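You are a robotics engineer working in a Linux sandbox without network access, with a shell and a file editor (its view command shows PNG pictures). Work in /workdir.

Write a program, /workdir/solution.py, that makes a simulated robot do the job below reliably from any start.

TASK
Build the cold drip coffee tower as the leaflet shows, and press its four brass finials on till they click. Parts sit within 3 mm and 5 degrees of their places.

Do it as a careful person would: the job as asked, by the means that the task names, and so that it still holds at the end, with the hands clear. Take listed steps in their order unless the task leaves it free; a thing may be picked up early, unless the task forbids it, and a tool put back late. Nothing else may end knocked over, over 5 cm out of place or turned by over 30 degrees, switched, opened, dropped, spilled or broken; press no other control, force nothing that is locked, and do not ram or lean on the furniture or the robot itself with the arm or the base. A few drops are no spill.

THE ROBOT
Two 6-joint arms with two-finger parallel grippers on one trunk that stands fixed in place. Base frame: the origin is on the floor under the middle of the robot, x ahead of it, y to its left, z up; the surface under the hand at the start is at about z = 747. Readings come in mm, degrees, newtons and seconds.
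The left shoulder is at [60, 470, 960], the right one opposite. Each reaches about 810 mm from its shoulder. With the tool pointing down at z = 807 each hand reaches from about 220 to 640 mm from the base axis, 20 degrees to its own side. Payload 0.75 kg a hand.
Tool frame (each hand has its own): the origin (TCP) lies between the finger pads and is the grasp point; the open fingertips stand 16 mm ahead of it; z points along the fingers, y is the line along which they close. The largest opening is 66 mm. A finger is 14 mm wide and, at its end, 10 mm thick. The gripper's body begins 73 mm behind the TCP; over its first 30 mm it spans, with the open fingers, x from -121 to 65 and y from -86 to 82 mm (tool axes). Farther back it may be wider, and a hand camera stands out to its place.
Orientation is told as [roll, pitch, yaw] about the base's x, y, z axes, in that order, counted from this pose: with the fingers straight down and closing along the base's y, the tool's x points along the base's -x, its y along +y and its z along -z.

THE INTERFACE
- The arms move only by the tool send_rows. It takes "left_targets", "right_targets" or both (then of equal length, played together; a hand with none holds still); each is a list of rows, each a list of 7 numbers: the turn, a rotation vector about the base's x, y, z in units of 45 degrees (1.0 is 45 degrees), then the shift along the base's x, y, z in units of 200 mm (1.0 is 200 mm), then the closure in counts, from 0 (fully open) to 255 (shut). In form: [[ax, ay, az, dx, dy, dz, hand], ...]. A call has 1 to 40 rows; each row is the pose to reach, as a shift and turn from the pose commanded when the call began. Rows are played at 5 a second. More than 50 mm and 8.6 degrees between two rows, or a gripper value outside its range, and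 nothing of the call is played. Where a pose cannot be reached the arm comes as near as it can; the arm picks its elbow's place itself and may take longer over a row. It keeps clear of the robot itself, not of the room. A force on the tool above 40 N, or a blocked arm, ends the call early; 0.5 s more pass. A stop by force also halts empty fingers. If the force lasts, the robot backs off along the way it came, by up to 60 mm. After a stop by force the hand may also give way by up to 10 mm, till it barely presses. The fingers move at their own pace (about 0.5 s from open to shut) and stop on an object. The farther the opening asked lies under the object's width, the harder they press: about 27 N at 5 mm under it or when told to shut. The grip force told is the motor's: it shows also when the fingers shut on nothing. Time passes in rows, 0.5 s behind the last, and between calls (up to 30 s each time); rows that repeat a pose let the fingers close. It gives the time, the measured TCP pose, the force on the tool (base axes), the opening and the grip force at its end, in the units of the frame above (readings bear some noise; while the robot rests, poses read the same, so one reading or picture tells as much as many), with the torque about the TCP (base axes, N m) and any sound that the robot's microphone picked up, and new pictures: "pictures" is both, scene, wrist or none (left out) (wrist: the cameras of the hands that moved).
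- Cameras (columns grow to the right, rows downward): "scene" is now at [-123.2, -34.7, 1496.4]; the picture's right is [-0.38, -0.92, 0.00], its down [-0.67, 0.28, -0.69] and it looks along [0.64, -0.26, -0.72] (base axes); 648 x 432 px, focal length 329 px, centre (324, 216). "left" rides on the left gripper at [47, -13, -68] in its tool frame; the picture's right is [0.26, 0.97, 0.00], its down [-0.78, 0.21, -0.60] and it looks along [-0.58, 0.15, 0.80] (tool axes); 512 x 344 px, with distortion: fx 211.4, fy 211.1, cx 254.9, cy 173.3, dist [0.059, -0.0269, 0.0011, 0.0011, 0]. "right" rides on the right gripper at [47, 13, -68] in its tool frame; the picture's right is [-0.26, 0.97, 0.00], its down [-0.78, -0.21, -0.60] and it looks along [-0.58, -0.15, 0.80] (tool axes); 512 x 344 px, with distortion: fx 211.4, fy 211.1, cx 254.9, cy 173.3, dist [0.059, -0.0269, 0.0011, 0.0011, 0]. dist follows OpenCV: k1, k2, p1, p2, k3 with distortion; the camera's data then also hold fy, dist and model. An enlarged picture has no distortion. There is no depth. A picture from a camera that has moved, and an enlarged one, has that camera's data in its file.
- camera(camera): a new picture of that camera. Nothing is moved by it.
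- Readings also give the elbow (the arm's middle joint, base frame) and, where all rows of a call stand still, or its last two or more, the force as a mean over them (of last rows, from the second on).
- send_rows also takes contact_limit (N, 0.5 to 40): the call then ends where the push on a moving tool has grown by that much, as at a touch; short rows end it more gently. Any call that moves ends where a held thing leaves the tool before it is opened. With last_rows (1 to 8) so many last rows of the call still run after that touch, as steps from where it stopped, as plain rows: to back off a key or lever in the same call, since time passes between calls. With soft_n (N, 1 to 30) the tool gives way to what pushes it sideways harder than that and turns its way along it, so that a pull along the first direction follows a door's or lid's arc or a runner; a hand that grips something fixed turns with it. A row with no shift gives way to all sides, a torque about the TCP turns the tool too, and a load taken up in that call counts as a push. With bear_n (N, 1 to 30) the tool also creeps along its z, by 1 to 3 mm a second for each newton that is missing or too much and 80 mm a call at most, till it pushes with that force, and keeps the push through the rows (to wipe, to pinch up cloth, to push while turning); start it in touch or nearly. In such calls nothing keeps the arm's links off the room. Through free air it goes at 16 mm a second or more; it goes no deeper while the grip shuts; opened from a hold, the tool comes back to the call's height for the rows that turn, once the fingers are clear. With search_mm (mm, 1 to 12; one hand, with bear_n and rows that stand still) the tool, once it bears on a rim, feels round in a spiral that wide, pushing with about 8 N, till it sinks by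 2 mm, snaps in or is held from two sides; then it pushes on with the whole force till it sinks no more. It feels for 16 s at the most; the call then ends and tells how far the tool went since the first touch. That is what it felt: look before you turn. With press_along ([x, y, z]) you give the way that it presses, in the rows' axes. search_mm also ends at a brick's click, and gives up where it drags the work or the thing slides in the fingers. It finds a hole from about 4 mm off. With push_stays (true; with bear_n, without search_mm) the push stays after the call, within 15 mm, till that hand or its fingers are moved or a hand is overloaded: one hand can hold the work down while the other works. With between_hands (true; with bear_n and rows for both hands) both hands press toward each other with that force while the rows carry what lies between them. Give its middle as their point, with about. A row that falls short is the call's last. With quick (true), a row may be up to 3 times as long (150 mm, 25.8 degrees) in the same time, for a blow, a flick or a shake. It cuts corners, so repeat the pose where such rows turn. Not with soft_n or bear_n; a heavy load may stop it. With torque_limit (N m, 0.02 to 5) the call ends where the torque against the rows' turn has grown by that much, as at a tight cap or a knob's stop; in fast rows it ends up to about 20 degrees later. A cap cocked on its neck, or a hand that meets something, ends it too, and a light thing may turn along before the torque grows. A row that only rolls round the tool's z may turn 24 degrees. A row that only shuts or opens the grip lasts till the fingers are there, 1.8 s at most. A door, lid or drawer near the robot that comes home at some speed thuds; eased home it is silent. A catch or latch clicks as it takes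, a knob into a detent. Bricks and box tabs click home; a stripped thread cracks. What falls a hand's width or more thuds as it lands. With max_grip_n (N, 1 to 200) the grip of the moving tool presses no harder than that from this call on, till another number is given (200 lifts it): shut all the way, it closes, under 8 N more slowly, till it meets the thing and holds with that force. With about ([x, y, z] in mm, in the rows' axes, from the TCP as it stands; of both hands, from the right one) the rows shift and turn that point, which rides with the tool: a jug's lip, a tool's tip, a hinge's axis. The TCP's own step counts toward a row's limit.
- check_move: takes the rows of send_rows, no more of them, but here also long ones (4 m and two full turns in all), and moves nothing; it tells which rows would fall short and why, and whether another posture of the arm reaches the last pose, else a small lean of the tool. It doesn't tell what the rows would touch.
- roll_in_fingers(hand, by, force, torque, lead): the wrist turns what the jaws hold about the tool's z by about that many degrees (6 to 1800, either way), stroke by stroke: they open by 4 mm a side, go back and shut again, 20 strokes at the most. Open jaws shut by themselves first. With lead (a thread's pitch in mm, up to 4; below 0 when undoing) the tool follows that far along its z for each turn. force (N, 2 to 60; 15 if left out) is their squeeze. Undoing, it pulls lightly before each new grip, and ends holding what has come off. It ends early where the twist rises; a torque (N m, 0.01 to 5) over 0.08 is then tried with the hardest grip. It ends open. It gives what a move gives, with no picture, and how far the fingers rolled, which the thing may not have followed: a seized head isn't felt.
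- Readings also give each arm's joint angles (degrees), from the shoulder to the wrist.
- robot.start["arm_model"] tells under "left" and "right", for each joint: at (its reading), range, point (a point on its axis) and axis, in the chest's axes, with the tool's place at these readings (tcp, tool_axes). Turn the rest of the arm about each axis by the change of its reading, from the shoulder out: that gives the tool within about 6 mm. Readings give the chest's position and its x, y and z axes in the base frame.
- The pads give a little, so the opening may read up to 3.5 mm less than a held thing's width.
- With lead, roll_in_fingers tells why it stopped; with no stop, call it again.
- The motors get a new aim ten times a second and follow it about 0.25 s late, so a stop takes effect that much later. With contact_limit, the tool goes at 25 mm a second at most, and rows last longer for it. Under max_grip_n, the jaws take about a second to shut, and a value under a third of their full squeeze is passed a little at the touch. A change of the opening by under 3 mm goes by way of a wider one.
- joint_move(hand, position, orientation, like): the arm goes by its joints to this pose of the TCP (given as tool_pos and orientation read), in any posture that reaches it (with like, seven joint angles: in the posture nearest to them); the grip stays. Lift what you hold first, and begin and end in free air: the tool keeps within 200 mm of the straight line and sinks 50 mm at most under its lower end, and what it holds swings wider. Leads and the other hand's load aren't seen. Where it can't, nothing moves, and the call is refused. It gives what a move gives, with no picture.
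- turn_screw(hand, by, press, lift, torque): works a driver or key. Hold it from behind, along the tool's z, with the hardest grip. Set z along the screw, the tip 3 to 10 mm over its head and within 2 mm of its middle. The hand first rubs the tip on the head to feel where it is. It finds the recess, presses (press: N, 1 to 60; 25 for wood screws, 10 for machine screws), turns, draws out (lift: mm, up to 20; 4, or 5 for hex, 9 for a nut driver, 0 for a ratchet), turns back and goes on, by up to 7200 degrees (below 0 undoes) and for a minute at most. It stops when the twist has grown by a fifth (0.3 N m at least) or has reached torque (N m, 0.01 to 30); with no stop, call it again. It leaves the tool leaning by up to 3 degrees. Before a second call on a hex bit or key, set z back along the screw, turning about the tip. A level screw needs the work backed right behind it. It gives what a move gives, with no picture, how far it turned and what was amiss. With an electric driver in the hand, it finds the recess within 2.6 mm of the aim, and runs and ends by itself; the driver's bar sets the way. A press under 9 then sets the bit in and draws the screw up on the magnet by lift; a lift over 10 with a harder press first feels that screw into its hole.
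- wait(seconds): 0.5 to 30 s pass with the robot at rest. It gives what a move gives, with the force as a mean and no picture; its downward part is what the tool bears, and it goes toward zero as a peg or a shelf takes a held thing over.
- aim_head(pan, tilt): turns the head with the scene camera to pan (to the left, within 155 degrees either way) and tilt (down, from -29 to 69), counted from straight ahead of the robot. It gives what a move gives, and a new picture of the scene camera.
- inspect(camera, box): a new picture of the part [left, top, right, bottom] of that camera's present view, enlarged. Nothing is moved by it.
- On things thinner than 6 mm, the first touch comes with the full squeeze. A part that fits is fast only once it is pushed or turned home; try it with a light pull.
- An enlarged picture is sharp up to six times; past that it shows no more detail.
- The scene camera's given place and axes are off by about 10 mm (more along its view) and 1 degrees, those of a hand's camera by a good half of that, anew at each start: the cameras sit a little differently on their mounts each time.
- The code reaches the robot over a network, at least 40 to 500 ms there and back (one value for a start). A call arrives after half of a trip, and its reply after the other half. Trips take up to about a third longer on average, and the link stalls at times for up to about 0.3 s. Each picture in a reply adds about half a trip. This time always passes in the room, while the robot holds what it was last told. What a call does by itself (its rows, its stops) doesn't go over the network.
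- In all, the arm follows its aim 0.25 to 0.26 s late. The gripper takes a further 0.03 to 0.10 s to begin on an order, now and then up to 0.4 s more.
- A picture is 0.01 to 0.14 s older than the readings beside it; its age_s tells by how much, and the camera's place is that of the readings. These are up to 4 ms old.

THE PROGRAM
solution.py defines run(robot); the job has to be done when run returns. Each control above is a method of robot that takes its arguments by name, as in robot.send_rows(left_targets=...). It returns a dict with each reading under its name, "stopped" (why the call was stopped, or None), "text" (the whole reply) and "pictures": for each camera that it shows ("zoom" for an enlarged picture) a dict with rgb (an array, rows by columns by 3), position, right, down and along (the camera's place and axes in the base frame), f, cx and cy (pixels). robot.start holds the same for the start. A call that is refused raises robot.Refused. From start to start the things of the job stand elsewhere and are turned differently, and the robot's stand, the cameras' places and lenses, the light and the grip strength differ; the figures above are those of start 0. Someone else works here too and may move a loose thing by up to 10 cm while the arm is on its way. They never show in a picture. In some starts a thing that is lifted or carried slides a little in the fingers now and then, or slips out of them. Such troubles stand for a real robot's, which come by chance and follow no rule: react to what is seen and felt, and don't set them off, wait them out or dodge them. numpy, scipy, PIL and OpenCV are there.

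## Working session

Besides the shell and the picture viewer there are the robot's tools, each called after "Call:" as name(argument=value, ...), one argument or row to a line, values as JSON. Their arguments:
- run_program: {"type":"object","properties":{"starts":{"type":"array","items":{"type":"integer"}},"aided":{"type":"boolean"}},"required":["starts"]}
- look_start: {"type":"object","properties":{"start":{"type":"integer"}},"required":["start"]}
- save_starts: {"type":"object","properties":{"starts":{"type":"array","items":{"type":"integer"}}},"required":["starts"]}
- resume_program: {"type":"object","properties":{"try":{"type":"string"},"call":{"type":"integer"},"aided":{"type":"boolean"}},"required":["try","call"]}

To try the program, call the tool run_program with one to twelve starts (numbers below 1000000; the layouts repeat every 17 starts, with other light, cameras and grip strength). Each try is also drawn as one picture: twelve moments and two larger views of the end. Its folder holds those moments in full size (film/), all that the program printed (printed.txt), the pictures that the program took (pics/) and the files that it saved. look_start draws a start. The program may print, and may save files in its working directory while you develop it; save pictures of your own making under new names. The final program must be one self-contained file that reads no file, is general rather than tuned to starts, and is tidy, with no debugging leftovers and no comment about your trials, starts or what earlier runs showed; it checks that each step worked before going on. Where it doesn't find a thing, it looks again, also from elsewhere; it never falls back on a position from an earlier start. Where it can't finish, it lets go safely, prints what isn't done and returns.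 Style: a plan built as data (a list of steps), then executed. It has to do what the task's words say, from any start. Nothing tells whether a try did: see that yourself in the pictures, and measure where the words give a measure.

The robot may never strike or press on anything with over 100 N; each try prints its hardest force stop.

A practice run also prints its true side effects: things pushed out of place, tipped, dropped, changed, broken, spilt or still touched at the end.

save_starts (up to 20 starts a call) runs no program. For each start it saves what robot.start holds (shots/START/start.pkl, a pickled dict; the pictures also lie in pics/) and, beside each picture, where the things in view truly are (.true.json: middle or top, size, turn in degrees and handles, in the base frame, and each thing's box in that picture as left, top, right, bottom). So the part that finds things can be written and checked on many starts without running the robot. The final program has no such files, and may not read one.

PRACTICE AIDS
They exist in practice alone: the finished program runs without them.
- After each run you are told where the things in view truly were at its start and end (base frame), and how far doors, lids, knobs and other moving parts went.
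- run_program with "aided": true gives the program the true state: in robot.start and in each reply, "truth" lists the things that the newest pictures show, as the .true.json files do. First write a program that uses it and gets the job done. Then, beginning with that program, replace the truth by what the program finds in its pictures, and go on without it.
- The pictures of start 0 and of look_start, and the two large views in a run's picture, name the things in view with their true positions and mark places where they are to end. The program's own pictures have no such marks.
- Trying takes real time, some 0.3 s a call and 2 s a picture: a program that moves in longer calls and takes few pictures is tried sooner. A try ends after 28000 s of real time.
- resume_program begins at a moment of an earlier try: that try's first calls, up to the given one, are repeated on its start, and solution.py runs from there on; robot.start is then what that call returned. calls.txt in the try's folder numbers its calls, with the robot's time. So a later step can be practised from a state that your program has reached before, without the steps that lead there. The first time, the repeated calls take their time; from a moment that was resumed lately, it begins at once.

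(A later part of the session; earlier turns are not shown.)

```bash
cd /workdir; cat src/50_hand.py src/60_world.py src/65_survey.py
```

```text
# ---------------------------------------------------------------- moving a hand

ARM_SPREAD = [1.0, 0.4, 0.4, 2.8, 2.0, 3.0, 5.0, 4.0, 2.0]
WOBBLE = [0.35, 0.35, 0.35, 0.08, 0.08, 0.08]
STIFFNESS = np.radians([55.0, 110, 210, 10, 37, 10])
SAG = np.array([0, -1.2, -0.55, 0, -0.1, 0])
FRICTION = np.array([0.11, 1.0, 0.36, 0.12, 0.17, 0.12])
FINE_STRIDE, FULL_OPENING, PAD_X = 8.0, 66.0, 3.5


class Setback(Exception):
    """A step did not go as planned."""


class Hand:
    """An arm as the belief sees it (joint offsets, a shifted shoulder, a local wobble), and how to steer it."""

    def __init__(self, name, world):
        self.name, self.world, self.belief = name, world, world.belief
        self.own = self.belief.add(ARM_SPREAD + WOBBLE)
        self.corrections = list(self.own)
        self.joints = None
        self.read(world.robot.start)
        self.command = linkage(name, self.joints)[0]
        self.closure, self.held, self.grip, self.housing = 0, None, None, housing(name)
        self.sag, self.friction, self.ways = SAG, FRICTION, np.zeros(6)

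    def read(self, reply):
        joints = np.array(reply[self.name + "_joint angles"])[[0, 1, 3, 4, 5, 6]]
        joints = joints * ((-1, 1, 1, -1, 1, -1) if self.name == "left" else 1)
        turn = Rotation.from_euler("xyz", reply[self.name + "_orientation"], degrees=True).as_matrix() @ TOOL_DOWN
        gap = difference(pose(reply[self.name + "_tool_pos"], turn), linkage(self.name, joints)[0])
        slopes = jacobian(self.name, joints)
        joints = joints + np.linalg.solve(slopes.T @ slopes + 0.3 * np.eye(6), slopes.T @ gap)
        if self.joints is not None:
            self.belief.fade(self.own[9:], np.exp(-length(joints - self.joints) / 25), WOBBLE)
        self.joints, self.opening = joints, reply[self.name + "_grip_width"]
        self.force = np.array(reply[self.name + "_contact_force"])

    @property
    def solids(self):
        return fingers(self.opening) + self.housing

    def pose(self, values=None, joints=None):
        values = (self.belief.mean if values is None else values)[self.own]
        tool = linkage(self.name, (self.joints if joints is None else joints) + values[:6])[0]
        return shifted(tool, values[6:9]) @ pose(values[9:12], values[12:])

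    def joints_at(self, tool):
        """What the joints read when the tool truly has a pose; None if it can't have it."""
        values = self.belief.mean[self.own]
        joints = joints_for(self.name, shifted(tool @ inverse(pose(values[9:12], values[12:])), -values[6:9]))
        return None if joints is None else joints - values[:6]

    def load(self, joints):
        """The share of their usual sag and friction that the joints have in a posture."""
        reach = length((linkage(self.name, joints)[1][4] - SHOULDERS[self.name])[:2])
        return np.array([1, 0.1 + reach / 470, 1, 1, 1, 1])

    def aim(self, joints, ways=0):
        """The joint command that ends at some joints, for joints going backward (-1), nowhere (0) or forward (1)."""
        return joints + (self.sag + self.friction * ways) * self.load(joints)

    def send(self, commands, stride=FINE_STRIDE, **options):
        """Plays joint commands in rows no longer than a stride; long rows scatter, so the last ones are held."""
        poses = [self.command]
        for command in commands:
            last, step = poses[-1], difference(linkage(self.name, command)[0], poses[-1])
            count = int(max(length(step[:3]) / stride, length(step[3:]) / 8)) + 1
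            poses += [moved(last, step * (row + 1) / count) for row in range(count)]
        poses += poses[-1:] * 3
        for first in range(1, len(poses), 40):
            steps = [difference(goal, self.command) for goal in poses[first:first + 40]]
            reply = self.play(steps, **options)
            self.command = moved(self.command, steps[-1])
            if reply["stopped"]:
                self.command = linkage(self.name, self.aim(self.joints))[0]
                raise Setback(f"the {self.name} arm was stopped: {reply['stopped']}")
        return reply

    def play(self, steps, **options):
        rows = [[*(step[3:] / 45).tolist(), *(step[:3] / 200).tolist(), self.closure] for step in steps]
        return self.world.call("send_rows", **{self.name + "_targets": rows}, **options)

    def follow(self, path, stride=FINE_STRIDE, free=True):
        """Goes through postures; in free air it learns the joints' sag and friction from where it ends."""
        path = self.cross_over(path, stride, free)
        leverage, anchor, commands = length(jacobian(self.name, path[-1]).T), self.joints, []
        self.ways = 0.5 * np.sign(self.ways)
        for joints in path:
            moving = abs(joints - anchor) * leverage > 0.25
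            self.ways, anchor = np.where(moving, np.sign(joints - anchor), self.ways), np.where(moving, joints, anchor)
            commands.append(self.aim(joints, self.ways))
        self.send(commands, stride)
        if free:
            if length((self.pose(joints=path[-1]) - self.pose())[:3, 3] * (1, 1, 0.6)) > 20 or self.flipped():
                self.jump(self.joints)
                raise Setback(f"something is in the way of the {self.name} arm")
            miss = np.clip(path[-1] - self.joints, -0.6, 0.6) / self.load(path[-1]) * (abs(self.ways) == 1)
            self.sag = np.clip(self.sag + 0.25 * miss, SAG - 1.2, SAG + 1.2)
            self.friction = np.clip(self.friction + 0.07 * miss * self.ways, 0.6 * FRICTION, 1.6 * FRICTION)

    def cross_over(self, path, stride, free):
        """Rows can't be trusted through the wrist's straight position, so the joints lead there. Gives the rest."""
        pitches = np.array(path)[:, 4] * np.sign(self.joints[4])
        if pitches.min() > 0:
            return path
        crossing, bent = (pitches <= 0).argmax(), np.flatnonzero(abs(pitches) > 6)
        before, after = max(bent[bent < crossing], default=-1), min(bent[bent >= crossing], default=len(path) - 1)
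        if before >= 0:
            self.follow(path[:before + 1], stride, free)
        self.jump(path[after])
        return self.cross_over(path[after + 1:], stride, free) if path[after + 1:] else path[-1:]

    def flipped(self):
        """Whether the forearm has rolled over, as it may when the wrist passes through its straight position."""
        return abs(self.joints[3]) > 100

    def reach(self, tool):
        joints = self.joints_at(tool)
        if joints is None:
            raise Setback(f"the {self.name} arm can't reach that far")
        return joints

    def glide(self, goal, speed=35, free=True):
        """Takes the tool straight to a pose, at a speed in mm a second."""
        start = self.pose()
        step = difference(goal, start)
        count = int(max(length(step[:3]), 4 * length(step[3:])) / speed * 5) + 1
        path = [self.reach(moved(start, step * (row + 1) / count)) for row in range(count)]
        self.follow(path, max(FINE_STRIDE, speed / 4), free)

    def slopes_at(self, point):
        """The shift of a point that rides with the tool, and the tool's turn, for each degree of each joint."""
        slopes = jacobian(self.name, self.joints)
        slopes[:3] += np.cross(np.radians(slopes[3:].T), point - self.pose()[:3, 3]).T
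        return slopes

    def settle(self, goal, point=(0, 0, 0), across=0.5, upward=2.0, tries=5, free=True):
        """Nudges the tool till a point that rides with it is where it would be with the tool at a goal.

        The wrist makes up for small reversals of the shoulder and elbow, which their friction would spoil.
        """
        for _ in range(tries):
            miss = carry(goal, point) - carry(self.pose(), point)
            if length(miss[:2]) < across and abs(miss[2]) < upward and length(difference(goal, self.pose())[3:]) < 1.2:
                return
            step, still = self.reach(goal) - self.joints, np.zeros(6, bool)
            slopes = self.slopes_at(carry(self.pose(), point)) / np.array([0.2, 0.2, upward, 0.8, 0.8, 0.8])[:, None]
            wanted = slopes @ step
            for _ in range(2):
                still |= (step * self.ways < 0) & (abs(step) < (0, 0.5, 0.6, 0, 0, 0))
                trial = np.linalg.lstsq(slopes * ~still, wanted, rcond=None)[0]
                step = trial if length(slopes @ trial - wanted) < 1 else step
            count = int(length(miss) / 5) + 1
            self.follow(list(self.joints + np.linspace(0, step, count + 1)[1:]), free=free)

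    def press(self, force, point):
        """Bears straight down at a point that is in touch with something firm, by bending each joint as that needs."""
        drops = -self.slopes_at(point)[2]
        command = self.aim(self.joints, np.sign(drops) * (abs(drops) > 0.5)) + np.degrees(drops) * force / 1000 / STIFFNESS
        self.send([command])

    def relax(self):
        """Lets the arm stay where it is, pushing on nothing."""
        self.ways = 0.4 * np.sign(self.ways)
        self.send([self.aim(self.joints, self.ways)])

    def open_to(self, opening):
        self.closure = int(np.clip(round(255 * (1 - opening / FULL_OPENING)), 0, 255))
        return self.play([np.zeros(6)] * 3)

    def close_on(self, width):
        """Closes slowly till the fingers meet a part of about that width, then squeezes."""
        openings = [*np.arange(self.opening - 4, width - 6, -4), 0, 0, 0]
        rows = [[0] * 6 + [int(255 * (1 - opening / FULL_OPENING))] for opening in openings]
        self.closure = 255
        self.world.call("send_rows", **{self.name + "_targets": rows})

    def take(self, part, grip):
        """From now on a part rides with the tool."""
        self.held, self.grip = part, grip
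        part.put(part.pose(), [1.0, 1.0, 0.7, 1.0, 1.0, 1.0], self)

    def doubt_hold(self, share=1.0):
        """What is held may have slid and swung between the pads."""
        self.held.loosen(self.pose() @ pose((PAD_X, 0, 9)), share * np.array([2.0, 0.4, 2.0, 0.8, 2.5, 0.8]))

    def jump(self, joints):
        """Goes by the joints through free air, which also makes the commanded pose known exactly."""
        command = linkage(self.name, self.aim(joints))[0]
        like = np.insert(joints * ((-1, 1, 1, -1, 1, -1) if self.name == "left" else 1), 2, 0)
        self.world.call("joint_move", hand=self.name, position=command[:3, 3].tolist(), like=like.tolist(),
                        orientation=Rotation.from_matrix(command[:3, :3] @ TOOL_DOWN).as_euler("xyz", True).tolist())
        self.command, self.ways = command, np.zeros(6)


# ---------------------------------------------------------------- the robot in its room

HEAD_SPREAD = [10, 10, 15, 1.2, 1.2, 1.2]
MOUNT_SPREAD = [3.5, 3.5, 8, 0.5, 0.5, 0.5]
ON_TABLE = [25, 25, 0.3, 0.1, 0.1, 5]
IN_GROUP = [1.0, 1.0, 0.2, 0.4, 0.4, 1.5]
SEEN, GLIMPSED = 0.3, 0.21
FOREARM_SHAPE = [Turned("black", (0, -15), (30, -15), (30, FOREARM + 30), (0, FOREARM + 30))]
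DECK = [block("black", (-200, 196), (-630, 630), (700, 840), plain=True),
        *[Turned("black", (0, 840), (120, 840), (120, 925), (0, 925), at=at[:2]) for at in SHOULDERS.values()]]


def middle(thing):
    corners = np.vstack([solid.corners for solid in thing.solids])
    return carry(thing.pose(), (corners.min(0) + corners.max(0)) / 2)


def top_of(thing):
    return corners_of([Placed(thing.solids, thing.pose())])[:, 2].max()


class World:
    """The hands, the cameras and the things on the table, as far as they are known."""

    def __init__(self, robot):
        self.robot, self.belief = robot, Belief()
        self.hands = {name: Hand(name, self) for name in HANDS}
        self.lenses = {name: View(name, picture) for name, picture in robot.start["pictures"].items()}
        self.cameras = {name: Body(self.belief, inverse(hand.pose()) @ self.lenses[name].given, MOUNT_SPREAD, hand)
                        for name, hand in self.hands.items()}
        self.cameras["scene"] = Body(self.belief, self.lenses["scene"].given, HEAD_SPREAD)
        self.things, self.missing, self.failures, self.built, self.clicks = [], [], [], {}, 0

    def call(self, control, **arguments):
        try:
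            reply = getattr(self.robot, control)(**arguments)
        except self.robot.Refused as refusal:
            raise Setback(f"{control} was refused: {refusal}") from None
        if "left_tool_pos" in reply:
            for hand in self.hands.values():
                hand.read(reply)
        self.clicks += "click" in reply["text"] or "snap" in reply["text"]
        return reply

    def all_of(self, kind):
        return [thing for thing in self.things if thing.kind == kind]

    def uses(self, thing):
        """Whether a thing is in the tower."""
        return any(thing in parts for parts in self.built.values())

    def other(self, hand):
        return self.hands["left" if hand.name == "right" else "right"]

    def bodies(self):
        return [*self.things, *self.hands.values()]

    def scene(self, without=()):
        """All bodies but some, followed by the forearms and the deck that the arms stand on."""
        placed = [Placed(body.solids, body.pose()) for body in self.bodies() if body not in without]
        for hand in self.hands.values():
            if hand not in without:
                elbow, _, wrist = linkage(hand.name, hand.joints)[1][2:5]
                along = unit(elbow - wrist)
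                across = unit(np.cross(Z, along))
                placed.append(Placed(FOREARM_SHAPE, pose(wrist, np.transpose([across, np.cross(along, across), along]))))
        return placed + [Placed(DECK, pose())]

    def aim_head(self, pan, tilt):
        picture = self.call("aim_head", pan=pan, tilt=tilt)["pictures"]["scene"]
        self.lenses["scene"] = View("scene", picture)
        self.cameras["scene"].local = self.lenses["scene"].given
        return picture

    def picture(self, camera, point=None, radius=0):
        """A new view; enlarged round a point, if one is given. None if that point is out of sight."""
        if point is None:
            return View(camera, self.call("camera", camera=camera)["pictures"][camera])
        lens, frame = self.lenses[camera], self.cameras[camera].pose()
        centre, depth = lens.project(frame, point), carry(inverse(frame), point)[2]
        if depth < 20 or not lens.shows(centre):
            return None
        half = np.clip(radius * lens.focal[1] / depth / lens.size[1], 1 / 12, 0.49) * lens.size
        centre = np.clip(centre, half, lens.size - half)
        box = np.round(np.r_[centre - half, centre + half]).astype(int).tolist()
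        return View(camera, self.call("inspect", camera=camera, box=box)["pictures"]["zoom"])

    def sight(self, view, without=()):
        """A new view, with where it is taken from and all that is known to be around."""
        return Sight(view, self.cameras[view.camera].pose(), self.scene(without))

    def fit(self, view, body, needed=SEEN, rough=True):
        """Gives the quality with which a view shows a body, or None if it is hidden; learns from a good match."""
        camera = self.cameras[view.camera]
        frame = camera.pose()
        if not view.shows(view.project(frame, middle(body)), -0.4 * view.size[0]):
            return None
        slopes = self.belief.slopes(body, camera)
        blur = np.hypot(0.1, 0.15 * length(body.pose()[:3, 3] - frame[:3, 3]) / view.focal[0])
        spread = slopes @ self.belief.covariance @ slopes.T + np.diag(np.square([blur] * 3 + [0.1] * 3))
        result = match(self.sight(view), self.bodies().index(body), spread, rough)
        if result is None:
            return None
        if result[0] > needed:
            self.belief.learn(slopes, spread, *result[1:])
        return result[0]

    def look(self, camera, bodies, needed=SEEN):
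        """Takes a picture and fits some bodies to it, in their order. Gives the quality of each that is in sight."""
        view = self.picture(camera)
        qualities = {body: self.fit(view, body, needed) for body in bodies}
        return {body: quality for body, quality in qualities.items() if quality is not None}

    def near(self, point, radius):
        """The things round a point, the most telling ones first."""
        things = [thing for thing in self.things if thing.kind not in ("leaflet", "rails") and thing not in self.missing
                  and length(middle(thing)[:2] - point[:2]) < radius]
        return sorted(things, key=lambda thing: -length(thing.solids[0].corners[:, :2]).max())

    def calibrate(self, hand):
        """Finds where a hand's camera sits, from its view of the fingers at several openings."""
        camera, shots = self.cameras[hand.name], []
        for opening in (8, 34, FULL_OPENING):
            hand.open_to(opening)
            shots.append((self.picture(hand.name), hand.opening))
        for blur, reach in ((3, 13), (1, 2.5)):
            span = np.linspace(-reach, reach, 15)
            offsets, frame = grid(span, span, 2 * span, [0], [0], [0]), camera.pose()
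            merits = np.zeros(len(offsets))
            for view, opening in shots:
                outline = view.outlines(frame, [Placed(fingers(opening), hand.pose())], [0], 10)[0]
                merits += view.agreement(outline, displaced(view, frame, frame, outline.points, -offsets), blur)
            self.belief.mean[camera.own[:3]] += offsets[merits.argmax(), :3]
        camera.put(camera.pose(), [1, 1, 2.5] + MOUNT_SPREAD[3:], hand)
        for view, hand.opening in shots:
            self.fit(view, hand)


# ---------------------------------------------------------------- the survey of the table

WORKPLACE = (230, 800, -660, 600)
HEAD_AIMS = [(-6, 49), (15, 50), (-25, 50), (-6, 42)]
SQUARE, CROSSWISE, ANY_WAY, ROUND = range(0, 90, 10), range(-125, -54, 7), range(0, 360, 12), [0]

# What to look for: kind, number, the yaws that it may have, and where it may be.
BOARDS = [
    ("base", 1, SQUARE, WORKPLACE),
    ("stand", 1, CROSSWISE, WORKPLACE),
    ("rails", 1, CROSSWISE, WORKPLACE),
    ("rack", 1, CROSSWISE, WORKPLACE),
]
KIT = BOARDS + [
    ("carafe", 1, ROUND, WORKPLACE),
    ("chamber", 1, ROUND, WORKPLACE),
    ("lid", 1, ROUND, WORKPLACE),
    ("filter", 1, ROUND, WORKPLACE),
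    ("finial", 4, ROUND, WORKPLACE),
    ("leaflet", 1, range(-120, -59, 5), (580, 820, -150, 450)),
]


def merit_needed(kind):
    """Finials have look-alikes among other brass ware, and the leaflet only matters as an obstacle."""
    return {"finial": 0.62, "leaflet": 0}.get(kind, 0.42)


def around(point, reach):
    """The area of the table round a point."""
    area = np.repeat(point[:2], 2) + reach * np.array([-1, 1, -1, 1])
    return np.clip(area, (220, 260, -800, -760), (780, 820, 760, 800))


def panorama(world, pan, tilt):
    """A sharp view of the table from the head, put together from four enlargements."""
    overview = world.aim_head(pan, tilt)
    step, (x, y) = round(overview["f"] * 0.24), world.lenses["scene"].size // 2
    boxes = [[int(x + 3 * step * (i - 1)), int(y + 2 * step * (j - 1)), int(x + 3 * step * i), int(y + 2 * step * j)]
             for j in (0, 1) for i in (0, 1)]
    tiles = [world.call("inspect", camera="scene", box=box)["pictures"]["zoom"] for box in boxes]
    return View("scene", stitched(overview, tiles, boxes))


def enter(world, view, kind, place):
    """Adds a thing that was found, with those laid out on it, and fits them to the view."""
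    things = [Thing(world.belief, kind, place, ON_TABLE)]
    things += [Thing(world.belief, name, pose(at), IN_GROUP, things[0]) for name, at in LAID_OUT.get(kind, [])]
    world.things += things
    for thing in things[1:] + things[:1]:
        if thing.kind not in ("leaflet", "rails"):
            world.fit(view, thing, rough=False)


def lacking(world, kit=KIT):
    return [entry for entry in kit if len(world.all_of(entry[0])) < entry[1]]


def take_stock(world, view, area=None):
    """Enters what a view shows of the things that were not found yet."""
    for kind, count, yaws, usual_area in lacking(world):
        group = [Placed(SHAPES[name], pose(at)) for name, at in [(kind, (0, 0, 0))] + LAID_OUT.get(kind, [])]
        for merit, place, _ in search(world.sight(view), group, usual_area if area is None else area, yaws,
                                      count=8 + 3 * count):
            known = [length((thing.pose() - place)[:3, 3]) for thing in world.all_of(kind)]
            if merit > merit_needed(kind) and len(known) < count and min(known, default=np.inf) > 18:
                enter(world, view, kind, place)


def survey(world):
    """Finds the kit from the head, which turns further while a board is lacking."""
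    for aim in HEAD_AIMS:
        take_stock(world, panorama(world, *aim))
        if not lacking(world, BOARDS):
            break
    if aim != HEAD_AIMS[0]:
        world.aim_head(*HEAD_AIMS[0])
```

```bash
cd /workdir; cat src/70_planner.py src/75_looking.py src/77_again.py
```

```text
# ---------------------------------------------------------------- choosing grasps and paths

# A way to hold a part: its width there, the height on it that the fingertips reach down to, how far aside from
# its axis, how far ahead of the tool's point the fingers take it, and how little it is liked.
Grip = namedtuple("Grip", "width floor aside ahead cost")
GRIPS = {
    "carafe": [Grip(58, 20, 0, 6, 0), Grip(58, 30, 0, 8, 1), Grip(44, 56, 0, 12, 3)],
    "long pillar": [Grip(17, 68, 0, 6, 0), Grip(17, 81, 0, 8, 0.5), Grip(19, 97, 0, 11, 1.5), Grip(17, 60, 0, 12, 3)],
    "short pillar": [Grip(17, 36, 0, 6, 0), Grip(17, 44, 0, 9, 0.5), Grip(19, 57, 0, 11, 1.5), Grip(17, 36, 0, 12, 3)],
    "plate": [Grip(42, floor, side, 7, cost) for side in (-42, 42) for floor, cost in ((-3, 0), (2, 2))],
    "chamber": [Grip(44, 60, 0, 9, 0), Grip(56, 46, 0, 11, 1.5), Grip(44, 33, 0, 9, 1)],
    "filter": [Grip(12.6, 39.5, 0, 12, 0)],
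    "finial": [Grip(17.4, 3, 0, 11, 0), Grip(17.4, 5, 0, 13, 3)],
    "jar": [Grip(58, 68, 0, 6, 0), Grip(58, 77, 0, 8, 0.5)],
    "lid": [Grip(22, 15.5, 0, 11, 0)],
    "needle": [Grip(17, 93, 0, 9, 0), Grip(17, 95, 0, 12, 3)],
}
# For a part that stands, lies or is upside down: the tool's tilts from the part's axis, its rolls, and the handiest tilt.
APPROACHES = [
    ([0, 10, 20, 28, 35, 41, 46, 50, 54, 58, 62, 67, 73, 79], [0], 20),
    ([30, 38, 46, 54, 62, 70, 79, 90, 101, 112, 122, 132, 142], [0, 180], 65),
    ([112, 118, 124, 130, 137, 145, 152], [0, 180], 130),
]
SPINS = [pose(turn=spin * Z) for spin in range(0, 360, 10)]
Stance = namedtuple("Stance", "cost frame joints jaw", defaults=[None] * 3)
Move = namedtuple("Move", "cost hand part grip tilt grasp jaw seat", defaults=[None] * 7)


def skin(solids, step):
    """Points spread over some solids."""
    points = []
    for solid in solids:
        if isinstance(solid, Turned):
            points += [edge for edge, _ in solid.edges(1e3 * X, step)]
        else:
            points += [np.linspace(a, b, int(length(a - b) / step) + 2) for a, b in itertools.combinations(solid.corners, 2)]
    points = np.vstack(points)
    return points[np.unique(np.round(points / step * 1.5), axis=0, return_index=True)[1]]


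@functools.lru_cache(maxsize=None)
def gripper_skin(hand, opening):
    """Points on a gripper, and the room that each of them needs."""
    pads = grid((-7, 2, 10), (0, 10), (0, 8, 16)) + Y * opening / 2
    points = np.vstack([pads, pads * (1, -1, 1), skin(fingers(opening), 8), skin(housing(hand), 18)])
    return points, np.interp(points[:, 2], (-200, -66, -45, 0), (15, 4, 3, 0.7))


def room(points, scene, floor=TABLE):
    """How far each point is from the table and from all that stands in a scene, up to 60 mm."""
    gaps = np.minimum(points[:, 2] - floor, 60)
    for solids, frame in scene:
        local = carry(inverse(frame), points)
        low, high = local.min(0) - 60, local.max(0) + 60
        for solid in solids:
            least, most = solid.corners.min(0), solid.corners.max(0)
            if (least < high).all() and (most > low).all():
                near = ((local > least - 60) & (local < most + 60)).all(1)
                gaps[near] = np.minimum(gaps[near], solid.distance(local[near]))
    return gaps


def arm_points(hand, joints, points, needs):
    """Where some points of the tool and the forearm are in a posture, with the room that they need."""
    elbow, _, wrist = linkage(hand.name, joints)[1][2:5]
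    return np.vstack([carry(hand.pose(joints=joints), points), np.linspace(elbow, wrist, 8)]), np.r_[needs, [34] * 8]


def upright(frame):
    return frame[2, 2] > 0.9


def grasps(hand, part, failures):
    """The tool's poses in the frame of a part that it holds, each as a move that costs what speaks against it."""
    tilts, rolls, handiest = APPROACHES[round(lean_of(part.pose()) / 90)]
    for grip, tilt, roll in itertools.product(GRIPS[part.kind], tilts, rolls):
        grasp = pose((0, grip.aside, 0), attitude(0, tilt) @ rotation(roll * Z)) @ pose((-PAD_X, 0, -grip.ahead))
        grasp = shifted(grasp, Z * (grip.floor - carry(grasp, fingers(0)[0].corners[:4])[:, 2].min()))
        grudge = sum(2 * np.exp(-abs(tilt - failure.tilt) / 25) for failure in failures
                     if failure.hand is hand and failure.part is part)
        yield Move(grip.cost + ((tilt - handiest) / 35) ** 2 + grudge, hand, part, grip, tilt, grasp)


def strain(hand, joints):
    """How awkward a posture is: stretched out, twisted, or with a straight wrist."""
    if joints is None or (joints < JOINT_RANGE[:, 0]).any() or (joints > JOINT_RANGE[:, 1]).any():
        return np.inf
    bend, twist, pitch, roll = joints[2] - ELBOW_OFFSET, *np.abs(joints[3:])
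    if pitch < 7:
        return np.inf
    return (24 / bend) ** 3 + (twist / 55) ** 4 + (16 / pitch) ** 3 + (roll / 120) ** 2 + np.exp((joints[1] - 67) / 2)


def within_reach(hand, frame, grasp):
    """A quick test that the wrist is near enough to the shoulder; at upright parts the tool never faces backward."""
    tool = frame @ grasp
    wrist = tool[:3, 3] - WRIST_TO_TOOL * tool[:3, 2] - SHOULDERS[hand.name]
    facing = wrist[:2] @ (tool[:2, 2] - tool[:2, 0]) if upright(frame) else -tool[2, 2] - 0.3
    return wrist @ wrist < 612 ** 2 and facing > 0


def stances(hand, kind, frame, grasp, rise):
    """The ways to have the tool at a part and to rise from there, over the part's like-looking turns."""
    found = []
    for spin in SPINS[::9 if kind == "plate" else 1]:
        spun = frame @ spin
        if not within_reach(hand, spun, grasp):
            continue
        joints = hand.joints_at(spun @ grasp)
        if strain(hand, joints) < np.inf:
            raised = hand.joints_at(shifted(spun @ grasp, rise * Z))
            if strain(hand, raised) < np.inf and raised[4] * joints[4] > 0:
                found.append(Stance(0.7 * strain(hand, joints) + 0.3 * strain(hand, raised), spun, joints))
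    return sorted(found, key=lambda stance: stance.cost)


def roomiest(hand, options, grip, scene, bound=np.inf):
    """The best of some stances, with the opening for it, counting how near the gripper comes to anything."""
    best = Stance(bound)
    for stance in options:
        for gap, dislike in ((16, 0), (7, 1.5), (4, 3)):
            if stance.cost + dislike >= best.cost:
                break
            jaw = min(grip.width + gap, FULL_OPENING)
            points, needs = gripper_skin(hand.name, jaw)
            places, needed = arm_points(hand, stance.joints, points, needs)
            spare, depths = room(places, scene) - needed, np.r_[points[:, 2], [-np.inf] * 8]
            if spare[depths < -72].min() < 0:
                break
            crowding = 2 * np.exp(-spare[depths > -20].min() / 2) + 6 * np.exp(-spare[depths <= -20].min() / 6)
            if spare.min() > 0 and stance.cost + dislike + crowding < best.cost:
                best = stance._replace(cost=stance.cost + dislike + crowding, jaw=jaw)
    return best


def plan_move(world, parts, seats, absent=()):
    """The best hand, part and grasp for taking one of some parts to the seat that is farthest for that hand."""
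    options, kind, absent = [], parts[0].kind, [*world.hands.values(), *absent]
    for hand in world.hands.values():
        seat = max(seats, key=lambda seat: length(seat.pose()[:3, 3] - SHOULDERS[hand.name]))
        release = shifted(seat.pose(), seat.fall * Z)
        for move in (move for part in parts for move in grasps(hand, part, world.failures)):
            picks = stances(hand, kind, move.part.pose(), move.grasp, 60)
            puts = picks and stances(hand, kind, release, move.grasp, seat.entry - seat.fall + 20)
            if puts:
                options.append((move._replace(seat=seat), picks, puts))
    best, scene = Move(np.inf), world.scene(absent)
    for move, picks, puts in sorted(options, key=lambda option: option[0].cost + option[1][0].cost + option[2][0].cost):
        pick = roomiest(move.hand, picks, move.grip, scene, best.cost - move.cost - puts[0].cost)
        if pick.frame is not None:
            after = world.scene([*absent, move.part]) + [Placed(move.part.solids, move.seat.pose())]
            put = roomiest(move.hand, puts, move.grip, after, best.cost - move.cost - pick.cost)
            if put.frame is not None:
                grasp = inverse(move.part.pose()) @ pick.frame @ move.grasp
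                best = move._replace(cost=move.cost + pick.cost + put.cost, grasp=grasp, jaw=pick.jaw)
    return best if best.hand else None


def raised_to(hand, joints, level):
    """A posture with the tool lifted to a level, drawn toward the shoulder as far as that needs."""
    tool = hand.pose(joints=joints)
    inward = unit((SHOULDERS[hand.name] - tool[:3, 3]) * (1, 1, 0))
    for back in range(0, 200, 10):
        raised = hand.joints_at(shifted(tool, Z * max(level - tool[2, 3], 0) + inward * back))
        if raised is not None and raised[2] > JOINT_RANGE[2, 0] + 2 and raised[4] < JOINT_RANGE[4, 1]:
            return raised
    return joints


def route(world, hand, goal):
    """Postures that lead to a goal, only as high as is needed to pass everything with room to spare."""
    points, needs = gripper_skin(hand.name, round(hand.opening))
    if hand.held:
        load = carry(inverse(hand.pose()) @ hand.held.pose(), skin(hand.held.solids, 12))
        points, needs = np.vstack([points, load]), np.r_[needs, np.zeros(len(load))]
    scene, best = world.scene([hand, hand.held]), (-np.inf, None)
    for level in (0, 880, 930, 980, 1030, 1080, 1140, 1200):
        corners = [hand.joints, raised_to(hand, hand.joints, level), raised_to(hand, goal, level), goal]
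        path = [hand.joints]
        for start, end in zip(corners, corners[1:]):
            step = difference(linkage(hand.name, end)[0], linkage(hand.name, start)[0])
            count = max(length(step[:3]) / 30, length(step[3:]) / 7, np.abs(end - start).max() / 8)
            path += list(np.linspace(start, end, int(count + 0.95) + 1)[1:])
        places, needed = zip(*(arm_points(hand, joints, points, needs) for joints in path))
        spare = (room(np.vstack(places), scene).reshape(len(path), -1) - needed)[:, :-8].min(1)
        spare = np.minimum(spare, (np.array(places)[..., 2].min(1) - TABLE - 50) / 2)
        tools = np.array(places)[:, 0]
        wanted = np.minimum(spare[0] + 0.4 * length((tools - tools[0])[:, :2]), spare[-1] + 0.4 * length((tools - tools[-1])[:, :2]))
        best = max(best, ((spare - np.minimum(wanted, 22)).min(), path[1:] or [goal]), key=lambda option: option[0])
        if best[0] > -1.5:
            break
    before = best[1][-2] if len(best[1]) > 1 else hand.joints
    return best[1][:-1] + [before + share * (goal - before) for share in (0.55, 0.85, 1)]


def rise(hand, by, free=True):
    """Takes the tool up, straight if it can."""
    hand.glide(hand.pose(joints=raised_to(hand, hand.joints, hand.pose()[2, 3] + by)), 40, free)


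def travel(world, hand, tool):
    """Takes the tool through free air to a pose, gently if it holds something."""
    hand.follow(route(world, hand, hand.reach(tool)), 18 if hand.held else 45)


# ---------------------------------------------------------------- looking from the hands

def parking(hand):
    return pose((230, 1.06 * SHOULDERS[hand.name][1], 1030), TOOL_DOWN)


def park(world, hand):
    if length((parking(hand) - hand.pose())[:3, 3]) > 40:
        travel(world, hand, parking(hand))


def watching(world, hand, height):
    """A pose of an idle hand in which its camera has a side view of the tower at a height."""
    tower = world.all_of("base")[0].pose()[:3, 3]
    outward = unit((SHOULDERS[hand.name] - tower) * (1, 1, 0))
    return pose([*(tower + 300 * outward)[:2], max(height + 110, 950)], attitude(bearing(-outward), 42))


def stand_by(world, hand, height, work=None):
    """Has an idle hand watch the tower, or parks it if the other is there or is to work there, at a pose."""
    def body(of, joints):
        return arm_points(of, joints, *gripper_skin(of.name, FULL_OPENING))

    busy, tool = world.other(hand), watching(world, hand, height)
    postures = [busy.joints]
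    if work is not None:
        postures += [busy.reach(work), raised_to(busy, busy.reach(work), work[2, 3] + 100)]
    mine, needs = body(hand, joints_for(hand.name, tool))
    for theirs, their_needs in (body(busy, joints) for joints in postures):
        if (cdist(mine, theirs) - needs[:, None] - their_needs).min() < 45:
            tool = parking(hand)
    if length(tool[:3, 3] - hand.pose()[:3, 3]) > 40:
        hand.follow(route(world, hand, joints_for(hand.name, tool)), 45)
    if hand.closure:
        hand.open_to(FULL_OPENING)


def look_round(world, hand, point, radius=200):
    """A wide look from a hand, which teaches both where its arm is and where the things are."""
    return world.look(hand.name, [hand, *world.near(point, radius)])


def look_closely(world, hand, part, point):
    """Looks at a part and what is round a point through all cameras; the clearest view of the part counts first."""
    centre = (middle(part) + point) / 2
    radius = 35 + length(corners_of([Placed(part.solids, part.pose())]) - centre).max()
    views = [world.picture(camera, centre, radius) for camera in (world.other(hand).name, "scene")]
    views, qualities = list(filter(None, views + [world.picture(hand.name)])), {}
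    for view, thing in itertools.product(views, world.near(point, 130)):
        if thing is not part and (quality := world.fit(view, thing)) is not None:
            qualities[thing] = max(quality, qualities.get(thing, -1))
    merits = {view: world.fit(view, part, np.inf) or 0 for view in views}
    qualities[part] = max(merits.values())
    for view in sorted(views, key=merits.get, reverse=True):
        world.fit(view, part, max(SEEN, qualities[part] / 2))
    return qualities


def learn_arms(world):
    """Looks at the kit from a few postures of each arm, since the joints' readings are off by degrees."""
    base = world.all_of("base")[0]
    for hand in world.hands.values():
        stand_by(world, hand, TABLE)
        world.calibrate(hand)
        world.look(hand.name, [base])
        for swing, tilt in ((0, 28), (25, 8), (-25, 40)):
            tool = hand.pose()
            heading = bearing(base.pose()[:3, 3] - SHOULDERS[hand.name])
            travel(world, hand, pose(tool[:3, 3], attitude(heading + swing, tilt)))
            look_round(world, hand, base.pose()[:3, 3], 330)
    world.belief.freeze(world.hands["right"].own[[0, 6, 7]])


def vantage(world, hand, point, swing):
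    """A free pose in which a hand's camera looks down at a point: from above, or swung round from a side."""
    outward = rotation(swing * Z) @ unit((point - SHOULDERS[hand.name]) * (1, 1, 0))
    points, scene = gripper_skin(hand.name, FULL_OPENING)[0], world.scene([*world.hands.values(), hand.held])
    for back in range(140 if swing else 40, 300, 40):
        tool = pose([*(point - back * outward)[:2], max(point[2] + 190, 1035)], attitude(bearing(outward), 10))
        if strain(hand, hand.joints_at(tool)) < 2 and room(carry(tool, points), scene).min() > 50:
            return tool
    return None


def views_from_above(world, point, radius, swings=(0,)):
    """Enlarged views round a point from each hand that gets near it, the other being out of the way."""
    hands = sorted(world.hands.values(), key=lambda hand: length(SHOULDERS[hand.name] - point))
    for swing, hand in itertools.product(swings, hands):
        if (tool := vantage(world, hand, point, swing)) is not None:
            park(world, world.other(hand))
            travel(world, hand, tool)
            look_round(world, hand, point)
            if view := world.picture(hand.name, point, radius):
                yield view


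def view_from_head(world, point, radius):
    for hand in world.hands.values():
        park(world, hand)
    return world.picture("scene", point, radius)


def views_behind(world):
    """Views of what tall things hide from the head, each with the area to search in it."""
    for thing in [thing for kind in ("rack", "chamber", "stand", "carafe") for thing in world.all_of(kind)]:
        point = np.r_[middle(thing)[:2] + (60, 0), TABLE]
        for view in views_from_above(world, point, 190):
            yield view, around(point, 190)


def find_hidden(world):
    """Looks from the hands for what the head has not found."""
    for view, area in views_behind(world) if lacking(world) else ():
        take_stock(world, view, area)
        if not lacking(world):
            return


# ---------------------------------------------------------------- finding a thing again

# How far from upright a part may lean when it has fallen over.
FALLEN = {"carafe": [90, 180], "long pillar": [89.5], "short pillar": [89], "chamber": [78, 90, 180], "filter": [105.5],
          "finial": [90], "jar": [90, 180], "needle": [86.5]}
STANDING, ASKEW = [5, 5, 0.3, 0.1, 0.1, 3], [4, 4, 4, 4, 4, 3]
WORTH_A_LOOK = 0.22


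def fallen(thing, lean):
    """The pose in which a thing rests at a lean, with its middle over the origin."""
    points = carry(pose(turn=lean * Y), skin(thing.solids, 3))
    return pose((-(points[:, 0].min() + points[:, 0].max()) / 2, 0, -points[:, 2].min()), lean * Y)


def rests(thing):
    """The poses in which a thing may stand, by itself or on its holder, or lie; each with the yaws that differ."""
    heights = {0} | {at[2] for parts in LAID_OUT.values() for kind, at in parts if kind == thing.kind}
    yaws = ROUND if isinstance(thing.solids[0], Turned) else SQUARE if thing.kind in ("base", "plate") else ANY_WAY
    return ([(pose(height * Z), yaws) for height in heights]
            + [(fallen(thing, lean), ANY_WAY if lean < 180 else ROUND) for lean in FALLEN.get(thing.kind, [])])


def floors(world, area):
    """The table and the high boards within an area, each as its level and its part of that area."""
    yield TABLE, area
    for thing in world.all_of("stand") + list(filter(world.uses, world.all_of("plate"))):
        centre = np.repeat(middle(thing)[:2], 2)
        overlap = np.clip(area, centre - 85, centre + 85)
        if (overlap[1::2] > overlap[::2]).all():
            yield top_of(thing), overlap


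def borne(sight, thing, place):
    """Where a thing that seems to be at a place truly rests, as it may lie on a board; None if it can't be there."""
    points = skin(thing.solids, 8)
    core, round_things = (points + points.mean(0)) / 2, [it for it in sight.scene if isinstance(it.solids[0], Turned)]
    ray = sight.frame[:3, 3] - carry(place, points.mean(0))
    for lift in range(0, 27, 2) if room(carry(place, core), round_things).min() > 0 else ():
        lifted = shifted(place, ray / ray[2] * lift)
        if (gap := room(carry(lifted, points), sight.scene).min()) > -3:
            return lifted if gap < 4 else None
    return None


def grouped(family, rest):
    """A thing in some rest, with all that stands on it."""
    return [Placed(member.solids, rest @ inverse(family[0].pose()) @ member.pose()) for member in family]


def judge(sight, family, place):
    """How well a picture bears out that a thing is at about a pose."""
    origin = pose(carry(place, corners_of(grouped(family[:1], pose())).mean(0)))
    return polish(sight, grouped(family, inverse(origin) @ place), origin, True)


def guesses(world, sight, family, area):
    """The poses that one picture suggests for a thing: where it was believed or bound to be, and all over an area."""
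    thing = family[0]
    hunches = [thing.pose()] + [move.seat.pose() for move in world.failures if move.part is thing]
    finds = [judge(sight, family, place)._replace(pose=place) for place in hunches]
    for (rest, yaws), (level, part_of_area) in itertools.product(rests(thing), floors(world, area)):
        for find in search(sight, grouped(family, rest), part_of_area, yaws, level, 6):
            if find.merit > WORTH_A_LOOK / 2 and (place := borne(sight, thing, find.pose @ rest)) is not None:
                finds.append(find._replace(pose=place))
    return sorted(finds, key=lambda find: -find.merit)


def joint_merit(sights, family, place):
    """How well all pictures that could show a thing at a pose agree on it; it takes two of them."""
    merits = [max(find.merit, 0.01) for find in (judge(sight, family, place) for sight in sights) if find.shown > 0.4]
    return np.exp(np.log(merits).mean()) if len(merits) > 1 else 0


def pin_down(world, family, point):
    """Looks at a point from three places. If they agree that a thing is there, and on how it rests, that is noted."""
    thing = family[0]
    radius = 45 + length(corners_of(grouped(family, pose()))).max() / 2
    sights = [world.sight(view, family) for view in filter(None, [view_from_head(world, point, radius)])]
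    for view in itertools.islice(views_from_above(world, point, radius, (0, 45, -45)), 2):
        sights.append(world.sight(view, family))
    places = [find.pose for sight in sights for find in guesses(world, sight, family, around(point, 30))[:4]]
    merit, place, _ = max((Find(joint_merit(sights, family, place), place) for place in places),
                          key=lambda find: find.merit, default=Find(0, None))
    if merit < merit_needed(thing.kind) - 0.15:
        return False
    thing.put(place, STANDING if lean_of(place) + place[2, 3] - TABLE < 1 else ASKEW)
    for sight in (sights[-1], sights[0])[:1 + (sights[0].view.camera == "scene")]:
        world.fit(sight.view, thing, GLIMPSED)
    return True


def outlooks(world, point):
    """Views from one place after another for something last seen at a point, each with the area to search in it."""
    if view := view_from_head(world, point, 160):
        yield view, around(point, 160)
    for view in views_from_above(world, point, 190):
        yield view, around(point, 190)
    for hand in world.hands.values():
        park(world, hand)
    yield panorama(world, *HEAD_AIMS[0]), around(point, 400)
    yield from views_behind(world)


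def find_again(world, thing):
    """Searches for a thing that was moved or has fallen, and for what stands on it."""
    family, tried = [thing] + [other for other in world.things if other.parent is thing], [np.zeros(3)]
    for view, area in outlooks(world, np.r_[middle(thing)[:2], TABLE]):
        for merit, place, _ in guesses(world, world.sight(view, family), family, area)[:3]:
            point = carry(inverse(thing.pose()), middle(thing)) @ place[:3, :3].T + place[:3, 3]
            if merit > WORTH_A_LOOK and length(point - tried).min() > 25:
                if pin_down(world, family, point):
                    return
                tried.append(point)
    raise Setback(f"the {thing.kind} can't be found")


def find_missing(world):
    while world.missing:
        find_again(world, world.missing[0])
        world.missing.pop(0)
        world.failures.clear()
```

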